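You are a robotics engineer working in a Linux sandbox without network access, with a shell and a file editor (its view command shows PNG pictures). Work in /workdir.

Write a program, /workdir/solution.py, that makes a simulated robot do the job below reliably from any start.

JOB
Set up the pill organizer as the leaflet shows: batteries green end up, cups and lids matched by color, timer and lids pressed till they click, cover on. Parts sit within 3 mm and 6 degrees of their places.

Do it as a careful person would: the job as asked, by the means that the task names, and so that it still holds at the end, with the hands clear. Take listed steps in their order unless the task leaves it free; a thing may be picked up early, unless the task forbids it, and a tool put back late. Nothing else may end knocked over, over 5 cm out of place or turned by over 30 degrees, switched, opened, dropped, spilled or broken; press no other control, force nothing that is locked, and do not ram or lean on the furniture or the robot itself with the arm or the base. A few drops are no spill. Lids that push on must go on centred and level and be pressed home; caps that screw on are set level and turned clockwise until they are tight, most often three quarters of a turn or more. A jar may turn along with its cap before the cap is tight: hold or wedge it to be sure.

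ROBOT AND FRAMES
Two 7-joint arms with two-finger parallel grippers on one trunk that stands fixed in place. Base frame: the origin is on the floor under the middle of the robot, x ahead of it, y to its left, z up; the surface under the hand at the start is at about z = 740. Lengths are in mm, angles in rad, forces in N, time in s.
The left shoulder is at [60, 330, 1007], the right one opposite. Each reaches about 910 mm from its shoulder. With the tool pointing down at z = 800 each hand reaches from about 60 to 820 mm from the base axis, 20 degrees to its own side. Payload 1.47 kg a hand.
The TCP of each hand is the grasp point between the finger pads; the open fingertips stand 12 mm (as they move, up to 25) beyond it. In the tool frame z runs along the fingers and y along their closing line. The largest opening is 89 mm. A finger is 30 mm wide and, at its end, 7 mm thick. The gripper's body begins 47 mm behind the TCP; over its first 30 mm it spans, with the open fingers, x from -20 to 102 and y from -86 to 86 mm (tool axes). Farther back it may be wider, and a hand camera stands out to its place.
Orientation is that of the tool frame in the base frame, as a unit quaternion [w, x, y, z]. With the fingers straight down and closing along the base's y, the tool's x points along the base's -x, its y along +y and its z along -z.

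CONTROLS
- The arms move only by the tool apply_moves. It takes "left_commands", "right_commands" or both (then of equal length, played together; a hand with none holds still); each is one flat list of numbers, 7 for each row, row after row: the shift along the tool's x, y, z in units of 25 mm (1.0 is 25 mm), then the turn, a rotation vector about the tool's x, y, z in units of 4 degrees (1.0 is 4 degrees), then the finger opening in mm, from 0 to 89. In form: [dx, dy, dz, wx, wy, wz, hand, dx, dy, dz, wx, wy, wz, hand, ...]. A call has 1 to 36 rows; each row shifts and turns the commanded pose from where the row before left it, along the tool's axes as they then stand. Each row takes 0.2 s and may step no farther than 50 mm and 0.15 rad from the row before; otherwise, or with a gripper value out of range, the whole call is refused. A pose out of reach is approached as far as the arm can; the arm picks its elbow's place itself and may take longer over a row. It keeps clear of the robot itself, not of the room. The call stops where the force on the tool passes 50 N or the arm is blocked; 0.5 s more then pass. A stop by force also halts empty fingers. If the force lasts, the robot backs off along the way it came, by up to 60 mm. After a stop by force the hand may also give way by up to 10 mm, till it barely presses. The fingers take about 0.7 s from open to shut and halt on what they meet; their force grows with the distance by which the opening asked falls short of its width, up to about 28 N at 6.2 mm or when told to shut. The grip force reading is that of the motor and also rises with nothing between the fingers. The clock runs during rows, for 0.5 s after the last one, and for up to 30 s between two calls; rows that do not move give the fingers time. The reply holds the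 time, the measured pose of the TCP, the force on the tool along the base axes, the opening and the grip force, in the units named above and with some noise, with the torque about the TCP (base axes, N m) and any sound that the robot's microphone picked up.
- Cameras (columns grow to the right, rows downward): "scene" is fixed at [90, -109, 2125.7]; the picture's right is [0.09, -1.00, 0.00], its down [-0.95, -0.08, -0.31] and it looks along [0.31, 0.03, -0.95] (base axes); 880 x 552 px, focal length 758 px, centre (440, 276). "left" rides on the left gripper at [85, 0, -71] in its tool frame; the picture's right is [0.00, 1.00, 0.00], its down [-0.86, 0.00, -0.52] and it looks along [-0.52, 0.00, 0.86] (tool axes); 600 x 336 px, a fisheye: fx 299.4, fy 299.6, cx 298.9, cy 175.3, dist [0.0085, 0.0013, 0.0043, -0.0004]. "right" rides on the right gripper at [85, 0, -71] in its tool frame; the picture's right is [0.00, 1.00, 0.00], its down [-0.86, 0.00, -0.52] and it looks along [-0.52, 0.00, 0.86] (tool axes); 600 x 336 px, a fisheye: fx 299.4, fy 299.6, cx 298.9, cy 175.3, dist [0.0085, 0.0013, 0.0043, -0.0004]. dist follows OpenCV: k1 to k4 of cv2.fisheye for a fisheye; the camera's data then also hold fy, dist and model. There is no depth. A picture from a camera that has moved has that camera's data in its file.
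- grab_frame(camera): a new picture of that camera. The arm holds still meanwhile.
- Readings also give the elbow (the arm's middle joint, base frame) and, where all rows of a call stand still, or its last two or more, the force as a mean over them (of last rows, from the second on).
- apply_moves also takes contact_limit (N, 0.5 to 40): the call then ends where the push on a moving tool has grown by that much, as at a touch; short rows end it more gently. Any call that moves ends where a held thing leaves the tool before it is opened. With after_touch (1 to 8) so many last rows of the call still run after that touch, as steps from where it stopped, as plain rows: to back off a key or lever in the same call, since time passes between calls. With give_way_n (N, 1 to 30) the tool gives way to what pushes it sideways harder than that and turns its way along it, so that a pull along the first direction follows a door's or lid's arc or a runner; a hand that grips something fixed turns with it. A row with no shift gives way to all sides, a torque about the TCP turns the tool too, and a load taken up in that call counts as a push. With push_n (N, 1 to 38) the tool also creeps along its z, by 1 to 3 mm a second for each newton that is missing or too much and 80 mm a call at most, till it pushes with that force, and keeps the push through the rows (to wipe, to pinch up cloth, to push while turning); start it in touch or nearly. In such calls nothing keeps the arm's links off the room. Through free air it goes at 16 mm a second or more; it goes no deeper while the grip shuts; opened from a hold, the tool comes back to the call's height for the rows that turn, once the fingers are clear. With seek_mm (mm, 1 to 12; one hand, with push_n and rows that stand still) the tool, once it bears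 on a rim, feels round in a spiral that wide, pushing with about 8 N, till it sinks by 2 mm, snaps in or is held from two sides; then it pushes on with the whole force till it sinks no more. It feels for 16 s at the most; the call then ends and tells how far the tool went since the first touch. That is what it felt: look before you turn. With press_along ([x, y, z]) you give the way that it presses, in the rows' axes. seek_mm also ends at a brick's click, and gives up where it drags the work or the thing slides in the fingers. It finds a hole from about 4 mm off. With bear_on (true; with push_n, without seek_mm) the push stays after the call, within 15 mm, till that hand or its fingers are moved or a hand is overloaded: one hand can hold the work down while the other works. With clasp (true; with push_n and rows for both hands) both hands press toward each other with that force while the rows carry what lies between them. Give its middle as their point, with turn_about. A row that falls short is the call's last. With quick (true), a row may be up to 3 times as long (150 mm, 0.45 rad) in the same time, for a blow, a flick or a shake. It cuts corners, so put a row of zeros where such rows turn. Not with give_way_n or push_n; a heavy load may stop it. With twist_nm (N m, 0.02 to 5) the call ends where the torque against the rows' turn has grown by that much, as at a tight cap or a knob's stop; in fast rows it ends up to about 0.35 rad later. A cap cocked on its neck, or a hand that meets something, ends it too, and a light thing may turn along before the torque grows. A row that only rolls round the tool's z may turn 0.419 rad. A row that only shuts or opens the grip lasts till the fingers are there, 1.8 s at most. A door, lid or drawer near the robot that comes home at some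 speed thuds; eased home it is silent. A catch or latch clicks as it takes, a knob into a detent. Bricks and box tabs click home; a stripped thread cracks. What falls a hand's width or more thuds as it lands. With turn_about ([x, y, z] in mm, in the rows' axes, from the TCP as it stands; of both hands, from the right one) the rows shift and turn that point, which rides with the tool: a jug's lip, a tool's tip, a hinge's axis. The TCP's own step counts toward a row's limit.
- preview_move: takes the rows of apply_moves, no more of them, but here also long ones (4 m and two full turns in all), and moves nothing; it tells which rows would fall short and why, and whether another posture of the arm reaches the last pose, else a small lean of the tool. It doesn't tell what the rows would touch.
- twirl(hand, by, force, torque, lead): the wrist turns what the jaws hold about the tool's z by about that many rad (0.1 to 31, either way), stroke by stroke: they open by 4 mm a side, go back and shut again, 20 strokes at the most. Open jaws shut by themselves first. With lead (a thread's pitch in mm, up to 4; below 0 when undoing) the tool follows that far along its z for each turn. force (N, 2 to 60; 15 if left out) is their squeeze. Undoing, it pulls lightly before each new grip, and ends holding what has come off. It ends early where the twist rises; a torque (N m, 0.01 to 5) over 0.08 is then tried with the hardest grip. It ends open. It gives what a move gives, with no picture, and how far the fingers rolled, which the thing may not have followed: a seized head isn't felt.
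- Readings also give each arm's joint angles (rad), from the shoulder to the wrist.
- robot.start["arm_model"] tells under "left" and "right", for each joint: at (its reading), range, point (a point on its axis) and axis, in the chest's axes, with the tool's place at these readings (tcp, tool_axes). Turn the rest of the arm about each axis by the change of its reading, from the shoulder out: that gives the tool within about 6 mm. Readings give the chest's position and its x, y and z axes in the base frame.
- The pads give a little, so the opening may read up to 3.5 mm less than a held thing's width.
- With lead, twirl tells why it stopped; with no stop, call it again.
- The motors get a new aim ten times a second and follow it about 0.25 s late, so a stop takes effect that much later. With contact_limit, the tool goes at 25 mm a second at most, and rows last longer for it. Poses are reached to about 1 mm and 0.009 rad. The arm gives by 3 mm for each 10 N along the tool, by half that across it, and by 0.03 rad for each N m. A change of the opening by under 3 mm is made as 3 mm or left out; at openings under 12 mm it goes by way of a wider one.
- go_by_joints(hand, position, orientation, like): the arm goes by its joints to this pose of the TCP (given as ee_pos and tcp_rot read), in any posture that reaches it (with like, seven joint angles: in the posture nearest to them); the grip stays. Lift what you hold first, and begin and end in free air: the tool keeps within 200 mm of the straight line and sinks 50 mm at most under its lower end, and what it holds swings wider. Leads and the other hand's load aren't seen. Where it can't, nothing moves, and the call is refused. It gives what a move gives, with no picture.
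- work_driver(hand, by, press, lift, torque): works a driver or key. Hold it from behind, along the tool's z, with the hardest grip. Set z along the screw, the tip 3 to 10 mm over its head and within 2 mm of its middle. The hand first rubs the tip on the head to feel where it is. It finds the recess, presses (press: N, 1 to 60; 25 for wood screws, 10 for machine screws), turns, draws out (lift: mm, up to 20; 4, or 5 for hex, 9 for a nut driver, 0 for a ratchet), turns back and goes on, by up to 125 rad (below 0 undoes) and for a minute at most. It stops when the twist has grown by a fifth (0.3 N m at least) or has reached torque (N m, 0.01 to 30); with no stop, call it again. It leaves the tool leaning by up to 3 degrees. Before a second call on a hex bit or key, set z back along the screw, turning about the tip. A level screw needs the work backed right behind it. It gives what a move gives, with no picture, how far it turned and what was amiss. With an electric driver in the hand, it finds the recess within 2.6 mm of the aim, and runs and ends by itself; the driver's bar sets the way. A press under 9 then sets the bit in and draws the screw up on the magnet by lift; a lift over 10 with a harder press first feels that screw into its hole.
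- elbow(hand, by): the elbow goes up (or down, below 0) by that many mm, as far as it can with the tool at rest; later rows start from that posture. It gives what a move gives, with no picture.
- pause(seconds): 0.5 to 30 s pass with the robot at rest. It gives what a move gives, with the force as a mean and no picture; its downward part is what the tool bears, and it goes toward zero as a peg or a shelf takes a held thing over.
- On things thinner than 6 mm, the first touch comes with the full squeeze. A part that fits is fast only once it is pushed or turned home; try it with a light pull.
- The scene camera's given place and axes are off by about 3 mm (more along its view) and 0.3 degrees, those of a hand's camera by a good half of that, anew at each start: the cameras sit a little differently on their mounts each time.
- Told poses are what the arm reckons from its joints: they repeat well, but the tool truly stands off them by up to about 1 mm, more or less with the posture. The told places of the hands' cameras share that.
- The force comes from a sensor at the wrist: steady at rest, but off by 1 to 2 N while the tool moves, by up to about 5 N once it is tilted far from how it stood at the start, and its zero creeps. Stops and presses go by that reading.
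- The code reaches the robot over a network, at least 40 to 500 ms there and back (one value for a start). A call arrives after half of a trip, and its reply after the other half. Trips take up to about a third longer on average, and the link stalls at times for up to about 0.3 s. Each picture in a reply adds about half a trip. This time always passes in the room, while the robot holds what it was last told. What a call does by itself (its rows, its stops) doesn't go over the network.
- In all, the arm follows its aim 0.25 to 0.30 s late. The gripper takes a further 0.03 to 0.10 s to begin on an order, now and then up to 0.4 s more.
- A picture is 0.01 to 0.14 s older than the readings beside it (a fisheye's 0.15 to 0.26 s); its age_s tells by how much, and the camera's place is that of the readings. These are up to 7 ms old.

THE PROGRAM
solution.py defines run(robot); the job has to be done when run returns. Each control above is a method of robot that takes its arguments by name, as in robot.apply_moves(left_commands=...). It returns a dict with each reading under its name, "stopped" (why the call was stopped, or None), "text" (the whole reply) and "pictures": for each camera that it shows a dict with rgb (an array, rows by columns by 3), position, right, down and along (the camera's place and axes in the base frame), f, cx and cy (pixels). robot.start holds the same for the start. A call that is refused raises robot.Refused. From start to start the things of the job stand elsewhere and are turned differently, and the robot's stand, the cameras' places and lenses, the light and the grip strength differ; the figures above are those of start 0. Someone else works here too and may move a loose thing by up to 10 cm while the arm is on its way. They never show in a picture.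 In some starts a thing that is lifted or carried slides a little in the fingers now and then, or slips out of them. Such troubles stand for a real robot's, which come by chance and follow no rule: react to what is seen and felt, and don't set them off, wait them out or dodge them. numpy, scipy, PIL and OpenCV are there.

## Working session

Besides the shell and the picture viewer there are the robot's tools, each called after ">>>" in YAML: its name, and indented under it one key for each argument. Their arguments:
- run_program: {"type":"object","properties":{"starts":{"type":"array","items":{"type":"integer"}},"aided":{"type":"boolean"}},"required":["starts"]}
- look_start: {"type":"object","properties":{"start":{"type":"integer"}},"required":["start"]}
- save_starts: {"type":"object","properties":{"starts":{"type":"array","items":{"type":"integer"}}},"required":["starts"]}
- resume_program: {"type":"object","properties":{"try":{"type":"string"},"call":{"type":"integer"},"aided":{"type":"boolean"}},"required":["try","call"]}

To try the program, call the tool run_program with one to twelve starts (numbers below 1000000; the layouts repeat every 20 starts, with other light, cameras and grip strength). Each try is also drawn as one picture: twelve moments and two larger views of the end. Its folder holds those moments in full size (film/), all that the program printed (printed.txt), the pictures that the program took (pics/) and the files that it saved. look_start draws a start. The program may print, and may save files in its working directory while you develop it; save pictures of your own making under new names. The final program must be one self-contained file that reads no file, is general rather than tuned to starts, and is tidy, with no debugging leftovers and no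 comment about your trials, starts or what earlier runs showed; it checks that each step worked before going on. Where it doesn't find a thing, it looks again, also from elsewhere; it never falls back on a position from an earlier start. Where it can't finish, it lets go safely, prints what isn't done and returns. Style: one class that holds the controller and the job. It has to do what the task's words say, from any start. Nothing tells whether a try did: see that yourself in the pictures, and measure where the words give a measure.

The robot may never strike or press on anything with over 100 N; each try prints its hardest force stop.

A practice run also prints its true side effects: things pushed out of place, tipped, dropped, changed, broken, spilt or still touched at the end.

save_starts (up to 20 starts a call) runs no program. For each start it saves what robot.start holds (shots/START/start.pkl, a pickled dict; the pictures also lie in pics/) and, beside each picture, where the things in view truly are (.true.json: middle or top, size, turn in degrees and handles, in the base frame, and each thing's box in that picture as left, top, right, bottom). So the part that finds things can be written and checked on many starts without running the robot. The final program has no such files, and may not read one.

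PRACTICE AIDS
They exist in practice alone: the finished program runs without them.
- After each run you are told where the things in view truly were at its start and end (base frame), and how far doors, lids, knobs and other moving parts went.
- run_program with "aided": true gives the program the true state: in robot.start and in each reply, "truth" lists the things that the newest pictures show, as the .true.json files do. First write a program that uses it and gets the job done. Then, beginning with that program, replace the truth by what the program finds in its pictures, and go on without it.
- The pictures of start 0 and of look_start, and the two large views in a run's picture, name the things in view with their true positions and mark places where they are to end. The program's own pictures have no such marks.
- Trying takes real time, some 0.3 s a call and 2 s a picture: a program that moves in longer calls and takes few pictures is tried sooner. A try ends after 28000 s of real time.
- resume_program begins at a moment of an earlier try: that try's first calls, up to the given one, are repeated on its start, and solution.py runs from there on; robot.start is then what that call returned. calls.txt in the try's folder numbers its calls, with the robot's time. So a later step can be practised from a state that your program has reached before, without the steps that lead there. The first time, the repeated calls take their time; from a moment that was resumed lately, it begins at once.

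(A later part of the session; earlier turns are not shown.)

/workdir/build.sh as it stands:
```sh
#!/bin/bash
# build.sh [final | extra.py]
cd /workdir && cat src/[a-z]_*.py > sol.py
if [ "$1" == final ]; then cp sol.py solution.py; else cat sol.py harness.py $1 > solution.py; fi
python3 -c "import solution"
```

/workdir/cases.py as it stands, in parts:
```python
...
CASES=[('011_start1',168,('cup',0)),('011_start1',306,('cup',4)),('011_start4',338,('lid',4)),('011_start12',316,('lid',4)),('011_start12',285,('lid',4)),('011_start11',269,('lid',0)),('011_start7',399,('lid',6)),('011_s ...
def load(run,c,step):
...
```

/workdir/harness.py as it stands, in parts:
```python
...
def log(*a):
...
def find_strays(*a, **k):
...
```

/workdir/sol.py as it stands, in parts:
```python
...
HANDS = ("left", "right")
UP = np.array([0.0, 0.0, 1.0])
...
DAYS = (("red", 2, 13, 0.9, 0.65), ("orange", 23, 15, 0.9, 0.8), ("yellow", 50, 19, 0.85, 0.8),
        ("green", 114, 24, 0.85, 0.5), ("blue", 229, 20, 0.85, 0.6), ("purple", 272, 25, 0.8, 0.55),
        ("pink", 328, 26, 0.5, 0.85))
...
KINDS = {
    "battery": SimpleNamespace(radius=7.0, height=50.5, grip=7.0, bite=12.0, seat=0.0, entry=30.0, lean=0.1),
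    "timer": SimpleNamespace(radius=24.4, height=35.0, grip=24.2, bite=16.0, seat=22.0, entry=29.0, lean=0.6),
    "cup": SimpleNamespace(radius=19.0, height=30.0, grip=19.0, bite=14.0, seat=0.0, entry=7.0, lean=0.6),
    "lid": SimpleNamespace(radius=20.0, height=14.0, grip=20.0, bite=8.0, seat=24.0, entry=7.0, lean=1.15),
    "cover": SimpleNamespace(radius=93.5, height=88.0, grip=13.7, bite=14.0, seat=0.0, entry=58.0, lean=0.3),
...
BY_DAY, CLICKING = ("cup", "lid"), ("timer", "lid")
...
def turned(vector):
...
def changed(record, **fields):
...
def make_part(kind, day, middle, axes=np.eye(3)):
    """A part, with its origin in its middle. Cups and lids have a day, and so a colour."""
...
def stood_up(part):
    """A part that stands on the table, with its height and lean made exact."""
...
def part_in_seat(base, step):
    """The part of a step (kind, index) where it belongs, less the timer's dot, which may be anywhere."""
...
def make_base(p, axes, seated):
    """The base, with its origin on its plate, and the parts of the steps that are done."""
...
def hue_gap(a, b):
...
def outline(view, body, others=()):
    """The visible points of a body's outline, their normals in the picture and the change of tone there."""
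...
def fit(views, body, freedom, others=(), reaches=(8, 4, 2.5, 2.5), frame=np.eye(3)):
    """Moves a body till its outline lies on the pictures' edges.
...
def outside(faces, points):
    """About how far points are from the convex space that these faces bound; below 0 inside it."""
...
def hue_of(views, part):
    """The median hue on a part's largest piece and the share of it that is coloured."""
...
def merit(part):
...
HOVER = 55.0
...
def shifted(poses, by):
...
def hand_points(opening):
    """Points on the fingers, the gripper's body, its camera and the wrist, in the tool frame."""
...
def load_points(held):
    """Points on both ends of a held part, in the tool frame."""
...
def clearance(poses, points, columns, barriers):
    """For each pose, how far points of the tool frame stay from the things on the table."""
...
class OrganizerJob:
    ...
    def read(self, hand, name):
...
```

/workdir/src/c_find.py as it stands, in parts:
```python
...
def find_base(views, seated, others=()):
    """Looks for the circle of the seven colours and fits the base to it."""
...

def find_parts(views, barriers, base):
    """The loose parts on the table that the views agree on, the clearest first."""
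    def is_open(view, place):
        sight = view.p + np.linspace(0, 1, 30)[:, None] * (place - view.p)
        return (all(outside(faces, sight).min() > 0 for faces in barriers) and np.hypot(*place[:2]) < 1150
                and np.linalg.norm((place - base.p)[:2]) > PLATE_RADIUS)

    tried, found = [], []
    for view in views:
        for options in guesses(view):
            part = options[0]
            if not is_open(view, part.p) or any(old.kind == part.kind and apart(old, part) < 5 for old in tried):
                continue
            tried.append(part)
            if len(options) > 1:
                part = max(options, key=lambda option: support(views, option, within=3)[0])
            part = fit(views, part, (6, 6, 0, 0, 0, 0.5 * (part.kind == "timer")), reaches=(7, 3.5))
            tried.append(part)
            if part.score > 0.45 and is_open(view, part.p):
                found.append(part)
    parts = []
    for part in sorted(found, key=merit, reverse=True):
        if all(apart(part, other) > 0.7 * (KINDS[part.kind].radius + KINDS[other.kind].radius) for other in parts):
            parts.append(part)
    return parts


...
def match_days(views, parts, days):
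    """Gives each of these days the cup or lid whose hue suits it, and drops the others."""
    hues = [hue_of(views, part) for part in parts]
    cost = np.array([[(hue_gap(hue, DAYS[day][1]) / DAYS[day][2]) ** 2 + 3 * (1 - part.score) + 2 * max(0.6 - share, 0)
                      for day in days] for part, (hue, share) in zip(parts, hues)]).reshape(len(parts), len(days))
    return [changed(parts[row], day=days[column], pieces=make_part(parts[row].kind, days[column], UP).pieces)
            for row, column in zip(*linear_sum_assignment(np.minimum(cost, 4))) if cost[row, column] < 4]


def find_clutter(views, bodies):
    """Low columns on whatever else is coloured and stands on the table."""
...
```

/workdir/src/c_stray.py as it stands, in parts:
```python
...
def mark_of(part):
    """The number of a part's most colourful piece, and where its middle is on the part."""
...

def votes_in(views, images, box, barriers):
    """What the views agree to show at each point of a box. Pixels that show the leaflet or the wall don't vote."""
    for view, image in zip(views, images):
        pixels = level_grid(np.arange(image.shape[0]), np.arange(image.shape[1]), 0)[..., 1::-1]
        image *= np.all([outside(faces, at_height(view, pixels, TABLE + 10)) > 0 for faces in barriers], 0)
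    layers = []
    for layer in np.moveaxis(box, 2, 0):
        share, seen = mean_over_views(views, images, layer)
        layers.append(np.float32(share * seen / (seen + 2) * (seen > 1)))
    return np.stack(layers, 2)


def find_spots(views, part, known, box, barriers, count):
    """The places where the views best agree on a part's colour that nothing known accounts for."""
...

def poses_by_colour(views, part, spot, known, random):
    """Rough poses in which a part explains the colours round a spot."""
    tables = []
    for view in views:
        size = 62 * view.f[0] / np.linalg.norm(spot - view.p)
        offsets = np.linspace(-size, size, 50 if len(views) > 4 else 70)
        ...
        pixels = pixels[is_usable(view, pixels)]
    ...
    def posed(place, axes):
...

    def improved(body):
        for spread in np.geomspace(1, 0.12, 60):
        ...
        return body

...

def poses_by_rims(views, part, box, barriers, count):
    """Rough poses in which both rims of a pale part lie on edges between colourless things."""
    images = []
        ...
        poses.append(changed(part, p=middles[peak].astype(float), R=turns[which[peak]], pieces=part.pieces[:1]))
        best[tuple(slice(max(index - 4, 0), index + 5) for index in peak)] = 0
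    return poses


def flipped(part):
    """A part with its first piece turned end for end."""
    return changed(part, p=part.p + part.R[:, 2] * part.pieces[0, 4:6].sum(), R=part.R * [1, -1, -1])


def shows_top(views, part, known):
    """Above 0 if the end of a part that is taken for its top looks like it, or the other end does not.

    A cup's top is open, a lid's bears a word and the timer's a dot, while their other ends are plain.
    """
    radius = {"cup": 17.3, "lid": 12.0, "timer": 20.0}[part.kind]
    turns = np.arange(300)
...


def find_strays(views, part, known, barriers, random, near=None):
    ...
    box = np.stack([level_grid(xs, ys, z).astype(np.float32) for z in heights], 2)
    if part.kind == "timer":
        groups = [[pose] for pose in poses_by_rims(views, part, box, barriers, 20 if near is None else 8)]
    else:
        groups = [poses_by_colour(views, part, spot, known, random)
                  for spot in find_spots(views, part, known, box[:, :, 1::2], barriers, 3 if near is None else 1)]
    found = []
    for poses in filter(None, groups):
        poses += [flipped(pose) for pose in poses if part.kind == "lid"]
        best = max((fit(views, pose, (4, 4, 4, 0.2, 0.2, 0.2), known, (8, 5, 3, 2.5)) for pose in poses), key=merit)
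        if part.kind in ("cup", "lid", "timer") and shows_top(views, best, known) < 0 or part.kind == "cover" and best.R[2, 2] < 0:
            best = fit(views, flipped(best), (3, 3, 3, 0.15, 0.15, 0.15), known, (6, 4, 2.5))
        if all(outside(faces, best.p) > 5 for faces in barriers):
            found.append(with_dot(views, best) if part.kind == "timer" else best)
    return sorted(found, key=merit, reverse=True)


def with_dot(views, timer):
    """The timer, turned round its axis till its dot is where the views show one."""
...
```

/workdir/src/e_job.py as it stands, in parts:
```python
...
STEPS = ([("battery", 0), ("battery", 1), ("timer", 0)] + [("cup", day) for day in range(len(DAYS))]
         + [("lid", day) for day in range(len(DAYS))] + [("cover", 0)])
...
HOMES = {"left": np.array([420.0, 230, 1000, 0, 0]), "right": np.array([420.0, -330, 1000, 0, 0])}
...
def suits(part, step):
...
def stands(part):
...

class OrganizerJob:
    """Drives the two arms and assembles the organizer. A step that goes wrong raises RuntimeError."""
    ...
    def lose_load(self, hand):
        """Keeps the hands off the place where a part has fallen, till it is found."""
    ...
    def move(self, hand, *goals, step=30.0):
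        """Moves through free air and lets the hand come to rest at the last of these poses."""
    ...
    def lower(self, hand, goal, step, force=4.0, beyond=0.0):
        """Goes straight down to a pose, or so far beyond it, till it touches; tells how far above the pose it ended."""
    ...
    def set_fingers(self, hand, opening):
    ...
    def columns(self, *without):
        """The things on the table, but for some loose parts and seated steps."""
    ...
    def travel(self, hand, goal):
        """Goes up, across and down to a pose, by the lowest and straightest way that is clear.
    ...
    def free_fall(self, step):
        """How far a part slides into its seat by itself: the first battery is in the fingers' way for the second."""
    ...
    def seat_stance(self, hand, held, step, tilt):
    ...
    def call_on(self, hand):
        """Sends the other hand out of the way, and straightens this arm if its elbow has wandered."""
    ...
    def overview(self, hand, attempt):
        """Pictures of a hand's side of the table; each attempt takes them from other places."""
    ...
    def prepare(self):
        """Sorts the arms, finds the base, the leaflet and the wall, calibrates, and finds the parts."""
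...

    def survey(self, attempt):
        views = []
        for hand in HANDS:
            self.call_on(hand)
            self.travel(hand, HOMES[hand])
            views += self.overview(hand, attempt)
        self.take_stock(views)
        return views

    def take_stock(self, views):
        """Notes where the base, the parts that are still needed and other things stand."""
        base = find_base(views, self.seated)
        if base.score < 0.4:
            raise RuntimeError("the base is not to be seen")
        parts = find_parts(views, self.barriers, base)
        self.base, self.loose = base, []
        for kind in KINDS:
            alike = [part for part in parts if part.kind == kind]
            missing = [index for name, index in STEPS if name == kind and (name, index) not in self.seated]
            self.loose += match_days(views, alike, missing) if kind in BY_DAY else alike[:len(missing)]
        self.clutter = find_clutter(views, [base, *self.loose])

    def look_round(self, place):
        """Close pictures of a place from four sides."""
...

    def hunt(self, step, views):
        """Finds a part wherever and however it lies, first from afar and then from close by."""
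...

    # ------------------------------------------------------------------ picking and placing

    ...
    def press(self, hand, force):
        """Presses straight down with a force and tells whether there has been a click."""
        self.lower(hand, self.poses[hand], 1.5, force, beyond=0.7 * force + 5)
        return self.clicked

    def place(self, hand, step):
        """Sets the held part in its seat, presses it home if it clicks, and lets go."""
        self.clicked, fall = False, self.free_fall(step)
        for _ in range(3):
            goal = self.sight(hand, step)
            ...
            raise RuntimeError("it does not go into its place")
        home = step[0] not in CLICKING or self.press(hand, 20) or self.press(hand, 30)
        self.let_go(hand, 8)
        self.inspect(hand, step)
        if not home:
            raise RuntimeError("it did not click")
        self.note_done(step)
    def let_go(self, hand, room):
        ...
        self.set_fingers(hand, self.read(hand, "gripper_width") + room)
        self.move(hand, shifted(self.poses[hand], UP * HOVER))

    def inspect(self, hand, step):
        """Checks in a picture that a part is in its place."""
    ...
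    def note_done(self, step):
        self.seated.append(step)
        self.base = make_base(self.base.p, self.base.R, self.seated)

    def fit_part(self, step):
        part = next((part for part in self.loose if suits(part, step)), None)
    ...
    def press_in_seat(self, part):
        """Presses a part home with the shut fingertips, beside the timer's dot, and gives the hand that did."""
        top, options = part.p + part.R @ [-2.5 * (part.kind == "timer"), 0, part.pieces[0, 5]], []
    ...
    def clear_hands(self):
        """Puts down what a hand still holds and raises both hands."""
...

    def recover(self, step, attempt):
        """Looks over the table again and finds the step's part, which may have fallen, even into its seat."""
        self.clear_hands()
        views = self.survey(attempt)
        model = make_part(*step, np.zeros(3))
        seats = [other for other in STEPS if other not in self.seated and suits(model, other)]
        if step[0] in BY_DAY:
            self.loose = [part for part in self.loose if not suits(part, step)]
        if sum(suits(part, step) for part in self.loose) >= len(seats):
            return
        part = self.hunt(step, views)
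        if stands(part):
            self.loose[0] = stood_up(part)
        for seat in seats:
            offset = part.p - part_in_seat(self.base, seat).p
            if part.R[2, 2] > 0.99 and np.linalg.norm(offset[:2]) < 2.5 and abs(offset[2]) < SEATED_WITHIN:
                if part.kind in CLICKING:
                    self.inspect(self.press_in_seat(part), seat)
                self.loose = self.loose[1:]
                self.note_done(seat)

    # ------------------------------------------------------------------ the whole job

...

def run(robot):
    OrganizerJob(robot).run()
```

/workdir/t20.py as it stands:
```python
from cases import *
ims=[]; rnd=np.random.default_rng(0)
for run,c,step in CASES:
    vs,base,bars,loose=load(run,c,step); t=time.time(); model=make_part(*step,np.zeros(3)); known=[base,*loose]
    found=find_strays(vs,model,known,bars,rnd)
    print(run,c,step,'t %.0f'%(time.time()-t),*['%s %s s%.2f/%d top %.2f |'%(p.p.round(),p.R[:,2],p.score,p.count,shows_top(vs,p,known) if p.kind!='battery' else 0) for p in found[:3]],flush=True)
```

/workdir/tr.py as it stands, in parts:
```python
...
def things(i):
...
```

```bash
cd /workdir && python3 - <<'E'
p='src/c_stray.py'; s=open(p).read()
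s=s.replace('''def poses_by_colour(views, part, spot, known, random):
    """Rough poses in which a part explains the colours round a spot."""''','''def pose_by_colour(views, part, spot, known, random):
    """The pose of a part whose colour shows at a spot: first by its colours' areas, then by its outline."""''')
a=s.index('    def improved(body):'); b=s.index('def poses_by_rims')
s=s[:a]+'''    def improved(body, looseness=0.3):
        for spread in np.geomspace(1, 0.12, 60):
            other = posed(body.place + random.normal(0, 4 * spread, 3), turned(random.normal(0, looseness * spread, 3)) @ body.R)
            body = other if other.gain > body.gain else body
        return body

    def best(bodies, count):
        return sorted(bodies, key=lambda body: -body.gain)[:count]

    turns = Rotation.from_quat(random.normal(size=(200, 4))).as_matrix()
    bodies = best(map(improved, best([posed(spot + random.normal(0, 3, 3), axes) for axes in turns], 12)), 5)
    bodies.append(improved(posed(spot, np.eye(3)), 0))
    most = max(abs(body.gain) for body in bodies) + 1e-9
    bodies = [fit_freely(views, body, known) for body in bodies + [flipped(body) for body in bodies if part.kind == "lid"]]
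    return max(bodies, key=lambda body: merit(body) + posed(body.p + body.R @ mark, body.R).gain / most)


'''+s[b:]
s=s.replace('''"""Rough poses in which both rims of a pale part lie on edges between colourless things."""''','''"""Poses in which both rims of a pale part lie on edges between colourless things."""''')
s=s.replace("def poses_by_rims(views, part, box, barriers, count):","def poses_by_rims(views, part, known, box, barriers, count):")
s=s.replace('''for index in peak)] = 0
    return poses
''','''for index in peak)] = 0
    return [fit_freely(views, pose, known) for pose in poses]
''')
s=s.replace('''def flipped(part):
    """A part with its first piece turned end for end."""
    return changed(part, p=part.p + part.R[:, 2] * part.pieces[0, 4:6].sum(), R=part.R * [1, -1, -1])


''','')
s=s.replace('''def votes_in(''','''def flipped(part):
    """A part with its first piece turned end for end."""
    return changed(part, p=part.p + part.R[:, 2] * part.pieces[0, 4:6].sum(), R=part.R * [1, -1, -1])


def fit_freely(views, part, known):
    return fit(views, part, (4, 4, 4, 0.2, 0.2, 0.2), known, (8, 5, 3, 2.5))


def votes_in(''')
s=s.replace('''    radius = {"cup": 17.3''','''    if part.kind in ("battery", "cover"):
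        return 1.0 if part.kind == "battery" else part.R[2, 2]
    radius = {"cup": 17.3''')
a=s.index('''    if part.kind == "timer":
        groups'''); b=s.index('def with_dot')
s=s[:a]+'''    if part.kind == "timer":
        poses = poses_by_rims(views, part, known, box, barriers, 20 if near is None else 8)
    else:
        poses = [pose_by_colour(views, part, spot, known, random)
                 for spot in find_spots(views, part, known, box[:, :, 1::2], barriers, 3 if near is None else 1)]
    found = []
    for pose in poses:
        if shows_top(views, pose, known) < 0:
            pose = fit_freely(views, flipped(pose), known)
        if part.kind in BY_DAY and abs(hue_gap(hue_of(views, pose)[0], DAYS[part.day][1])) > 1.3 * DAYS[part.day][2]:
            continue
        if all(outside(faces, pose.p) > 5 for faces in barriers):
            found.append(with_dot(views, pose) if part.kind == "timer" else pose)
    return sorted(found, key=merit, reverse=True)


'''+s[b:]
open(p,'w').write(s)
E
./build.sh; sed -i 's/in CASES:/in CASES[:7]+CASES[8:9]:/' t20.py; timeout 570 python3 t20.py; python3 - <<'E'
from cases import *
vs,base,bars,loose=load(*CASES[0])
print([(p.kind,p.day,p.p.round(),round(hue_of(vs,p)[0]) if p.kind in BY_DAY else '') for p in loose]); print([v.tool.p.round() for v in vs])
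print(hue_of(vs,make_part('cup',0,(419,313,755))))
E
```

```text
011_start1 168 ('cup', 0) t 10 [419. 313. 754.] [ 0.04 -0.05  1.  ] s0.96/194 top 0.50 | [484. -49. 767.] [0.01 0.01 1.  ] s0.92/167 top 1.17 | [951. -24. 777.] [-0.33 -0.94  0.06] s0.57/127 top 0.18 |
011_start1 306 ('cup', 4) t 7 [608. -83. 768.] [ 0.   -0.14  0.99] s0.83/108 top 0.72 | [607. -90. 777.] [ 0.03 -0.04  1.  ] s0.56/98 top 0.70 | [672.  24. 872.] [0.23 0.35 0.91] s0.00/8 top 0.00 |
011_start4 338 ('lid', 4) t 22 [ 614. -130.  790.] [-0.44  0.18  0.88] s0.91/226 top 1.10 | [ 614. -155.  734.] [-0.04 -0.99 -0.11] s0.45/14 top 0.00 | [ 629. -100.  742.] [-0.5  -0.12  0.86] s0.00/0 top 0.00 |
011_start12 316 ('lid', 4) t 20 [ 503. -126.  796.] [-0.21  0.94 -0.27] s0.81/192 top 0.05 | [ 503. -130.  787.] [-0.49  0.77  0.42] s0.48/165 top 0.60 | [505. -87. 833.] [-0.91  0.33  0.25] s0.23/249 top 0.18 |
011_start12 285 ('lid', 4) t 20 [ 496. -225.  749.] [-0.03 -0.    1.  ] s0.90/291 top 0.68 | [ 499. -212.  764.] [0.78 0.61 0.17] s0.35/310 top 0.44 | [ 500. -240.  776.] [ 0.84 -0.54  0.05] s0.22/294 top 0.12 |
011_start11 269 ('lid', 0) t 18 [ 503. -350.  749.] [ 0.11 -0.12  0.99] s0.83/227 top 0.97 |
011_start7 399 ('lid', 6) t 13 [ 340. -150.  748.] [-0.06  0.02  1.  ] s0.91/229 top 0.80 | [ 342. -145.  755.] [ 0.47  0.86 -0.21] s0.67/231 top 0.12 | [ 379. -200.  830.] [-0.4  -0.73  0.56] s0.18/141 top 0.16 |
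010_start16 49 ('battery', 0) t 14 [ 601. -213.  766.] [-0.76  0.61  0.21] s0.86/406 top 0.00 | [669. 165. 834.] [-0.15 -0.81  0.56] s0.21/248 top 0.00 |
[('timer', None, array([ 531., -392.,  758.]), ''), ('cup', 2, array([476., 137., 755.]), 44), ('cup', 5, array([540., 151., 755.]), 271), ('cup', 4, array([312.,  10., 755.]), 231), ('cup', 3, array([527., 241., 755.]), 112), ('cup', 6, array([619., 126., 755.]), 342), ('cup', 1, array([-133., -453.,  755.]), 39), ('lid', 5, array([399., -80., 747.]), 269), ('lid', 4, array([ 545., -206.,  747.]), 228), ('lid', 1, array([ 680., -205.,  747.]), 29), ('lid', 6, array([ 424., -221.,  747.]), 326), ('lid', 2, array([ 543., -317.,  747.]), 55), ('lid', 3, array([ 452., -420.,  747.]), 120), ('lid', 0, array([ 394., -527.,  747.]), 2), ('cover', None, array([ 716., -371.,  784.]), '')]
[array([ 400.,  230., 1000.]), array([ 500.,   30., 1001.]), array([ 539.,  301., 1000.]), array([ 631.,  170., 1001.]), array([ 400., -331., 1001.]), array([ 500., -200., 1000.]), array([ 540., -430., 1000.]), array([ 630., -310., 1000.])]
(np.float32(16.641098), 0.9923076923076923)
```

```bash
cd /workdir && python3 - <<'E'
p='src/c_stray.py'; s=open(p).read()
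s=s.replace('''        if part.kind in BY_DAY and abs(hue_gap(hue_of(views, pose)[0], DAYS[part.day][1])) > 1.3 * DAYS[part.day][2]:
            continue''','''        if part.kind in BY_DAY and hue_misfits(hue_of(views, pose)[0]).argmin() != part.day:
            continue''')
open(p,'w').write(s)
p='src/c_find.py'; s=open(p).read()
s=s.replace('''def find_parts(''','''def hue_misfits(hue):
    return np.array([(hue_gap(hue, colour[1]) / colour[2]) ** 2 for colour in DAYS])


def find_parts(''')
s=s.replace('''    cost = np.array([[(hue_gap(hue, DAYS[day][1]) / DAYS[day][2]) ** 2 + 3 * (1 - part.score) + 2 * max(0.6 - share, 0)
                      for day in days] for part, (hue, share) in zip(parts, hues)]).reshape(len(parts), len(days))
''','''    cost = np.array([hue_misfits(hue)[days] + 3 * (1 - part.score) + 2 * max(0.6 - share, 0)
                     for part, (hue, share) in zip(parts, hues)]).reshape(len(parts), len(days))
''')
s=s.replace('''for faces in barriers) and np.hypot(*place[:2]) < 1150
                and np.linalg.norm''','''for faces in barriers) and np.hypot(*place[:2]) < 1150
                and place[0] > 180 and np.linalg.norm''')
open(p,'w').write(s)
p='src/e_job.py'; s=open(p).read()
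a=s.index('    def survey('); b=s.index('    def look_round(')
s=s[:a]+'''    def survey(self, attempt):
        views = []
        for hand in HANDS:
            self.call_on(hand)
            self.travel(hand, HOMES[hand])
            views += self.overview(hand, attempt)
        return views

    def take_stock(self, views, but=None):
        """Notes where the base, the parts that are still needed, but for one step's, and other things stand."""
        base = find_base(views, self.seated)
        if base.score < 0.4:
            raise RuntimeError("the base is not to be seen")
        parts = find_parts(views, self.barriers, base)
        self.base, self.loose = base, []
        for kind in KINDS:
            alike = [part for part in parts if part.kind == kind]
            needed = [step[1] for step in STEPS if step[0] == kind and step not in [*self.seated, but]]
            self.loose += match_days(views, alike, needed) if kind in BY_DAY else alike[:len(needed)]
        self.clutter = find_clutter(views, [base, *self.loose])

'''+s[b:]
a=s.index('    def hunt('); b=s.index('    # ------------------------------------------------------------------ picking')
s=s[:a]+'''    def hunt(self, model, views):
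        """Finds a part wherever and however it lies, first from afar and then in close views, which it gives too."""
        others, known = self.loose, [self.base, *self.loose]
        for rough in find_strays(views, model, known, self.barriers, self.random)[:2]:
            self.loose, place = [rough, *others], rough.p + rough.R @ mark_of(rough)[1] * (rough.kind == "cover")
            close = self.look_round(place)
            for part in find_strays(close, model, known, self.barriers, self.random, place):
                if merit(part) > 0.45:
                    part = stood_up(part) if stands(part) else part
                    self.loose, self.clutter = [part, *others], find_clutter(views, [part, *known])
                    return part, close
        raise RuntimeError("it is not to be seen")

'''+s[b:]
a=s.index('    def recover('); b=s.index('    # ------------------------------------------------------------------ the whole job')
s=s[:a]+'''    def recover(self, step, attempt):
        """Looks over the table again and finds the step's part, which may have fallen, even into its seat.

        A cup or lid always gets a close look, since from afar it seems the same either way up.
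        """
        self.clear_hands()
        views, model = self.survey(attempt), make_part(*step, np.zeros(3))
        self.take_stock(views, step if step[0] in BY_DAY else None)
        seats = [other for other in STEPS if other not in self.seated and suits(model, other)]
        if sum(suits(part, step) for part in self.loose) == len(seats):
            return
        part, close = self.hunt(model, views)
        for seat in seats:
            if is_in_seat(close, part, self.base, seat):
                if part.kind in CLICKING and not self.clicked:
                    self.press_in_seat(part)
                if part.kind not in CLICKING or self.clicked:
                    self.loose = self.loose[1:]
                    self.note_done(seat)

'''+s[b:]
s=s.replace('''        """Presses a part home with the shut fingertips, beside the timer's dot, and gives the hand that did."""''','''        """Presses a part home with the shut fingertips, keeping off the timer's dot."""''')
s=s.replace('''        self.move(hand, shifted(self.poses[hand], UP * HOVER))
        return hand
''','''        self.move(hand, shifted(self.poses[hand], UP * HOVER))
''')
s=s.replace("        self.clicked, fall = False, self.free_fall(step)\n","        fall = self.free_fall(step)\n")
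s=s.replace('''        self.base = make_base(self.base.p, self.base.R, self.seated)

    def fit_part''','''        self.base, self.clicked = make_base(self.base.p, self.base.R, self.seated), False

    def fit_part''')
s=s.replace('''        """Presses straight down with a force and tells whether there has been a click."""
        self.lower(hand, self.poses[hand], 1.5, force, beyond=0.7 * force + 5)
        return self.clicked
''','''        """Presses straight down with a force, unless there has been a click already."""
        if not self.clicked:
            self.lower(hand, self.poses[hand], 1.5, force, beyond=0.7 * force + 5)
''')
s=s.replace('''        home = step[0] not in CLICKING or self.press(hand, 20) or self.press(hand, 30)
''','''        for force in (20, 30) if step[0] in CLICKING else ():
            self.press(hand, force)
''').replace("        if not home:\n","        if step[0] in CLICKING and not self.clicked:\n")
s=s.replace('''class OrganizerJob:''','''def is_in_seat(views, part, base, step):
    """Whether the views show a part about as well in a step's seat as in the pose that it was found in."""
    if part.R[2, 2] < 0.9 or np.linalg.norm(part.p - part_in_seat(base, step).p) > 6:
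        return False
    base = fit(views, base, (2, 2, 1, 0, 0, 0.02), [part], (5, 3))
    seat = part_in_seat(base, step)
    there = fit(views, seat, (0.5, 0.5, 0.5), [base], (3, 2.5))
    return there.score > part.score - 0.15 and np.linalg.norm(there.p - seat.p) < 2.5


class OrganizerJob:''')
open(p,'w').write(s)
p='harness.py'; s=open(p).read()
s=s.replace('''def run(robot):
    global _LOG''','''_is_in_seat = is_in_seat
def is_in_seat(*a):
    out = _is_in_seat(*a); log('in_seat', out); return out
def run(robot):
    global _LOG''')
open(p,'w').write(s)
E
cat > x_drop.py <<'E'
def DEV(robot):
    global STEPS
    job = OrganizerJob(robot); rnd = np.random.default_rng(int(abs(robot.start['right_ee_pos'][0] * 977 + robot.start['left_ee_pos'][1] * 131)) + SEED)
    job.prepare(); every = list(STEPS); d = int(rnd.integers(7)); e = (d + 1) % 7
    plan = rnd.choice(PLANS)
    if plan == 'A': todo = drops = every[:3]
    elif plan == 'B': todo = [('cup', e), ('cup', d), ('lid', d)]; drops = todo[1:] + todo[:1]
    elif plan == 'L': todo = [('cup', e), ('cup', d), ('lid', d), ('lid', e)]; drops = todo[2:]
    else: todo = [('cup', e), ('cup', d), ('cup', (d + 3) % 7), ('cover', 0)]; drops = todo[3:] * 2
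    drops = list(drops); place = job.place; print('plan', plan)
    def dropping(hand, step):
        if step not in drops: return place(hand, step)
        drops.remove(step); held = job.held[hand]; start = job.poses[hand]
        _, pose = job.seat_stance(hand, held, step, start[4]); share = rnd.uniform(0.35, 1.0)
        goal = start + share * (pose - start); goal[:2] += rnd.normal(0, 6, 2)
        lean = rnd.choice(LEANS) * (0.2 if step[0] == 'cover' else 1); goal[4] = min(goal[4] + lean, 1.1)
        job.openings[hand] = 0.0
        for z in np.arange(pose[2] + 10, 950, 4):
            goal[2] = z
            if clearance(goal[None], np.vstack([hand_points(held.width + 25), load_points(held)]), job.columns(), job.barriers)[0] > 22: break
        job.travel(hand, goal); job.held[hand] = None; job.set_fingers(hand, held.width + 25); job.held[hand] = held
        log('DROP', step, goal); job.lose_load(hand)
    job.place = dropping
    for step in todo:
        for attempt in range(6):
            try:
                if attempt: job.recover(step, attempt - 1)
                if step not in job.seated: job.fit_part(step)
                print(step, 'done after', attempt); break
            except (RuntimeError, robot.Refused) as trouble: log('TROUBLE', trouble)
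        else:
            print(step, 'FAILED'); break
SEED = 0; PLANS = list('AABBLLC'); LEANS = [0, 0.5, 0.8, 1.1]
E
./build.sh x_drop.py
```

```text
(no output)
```

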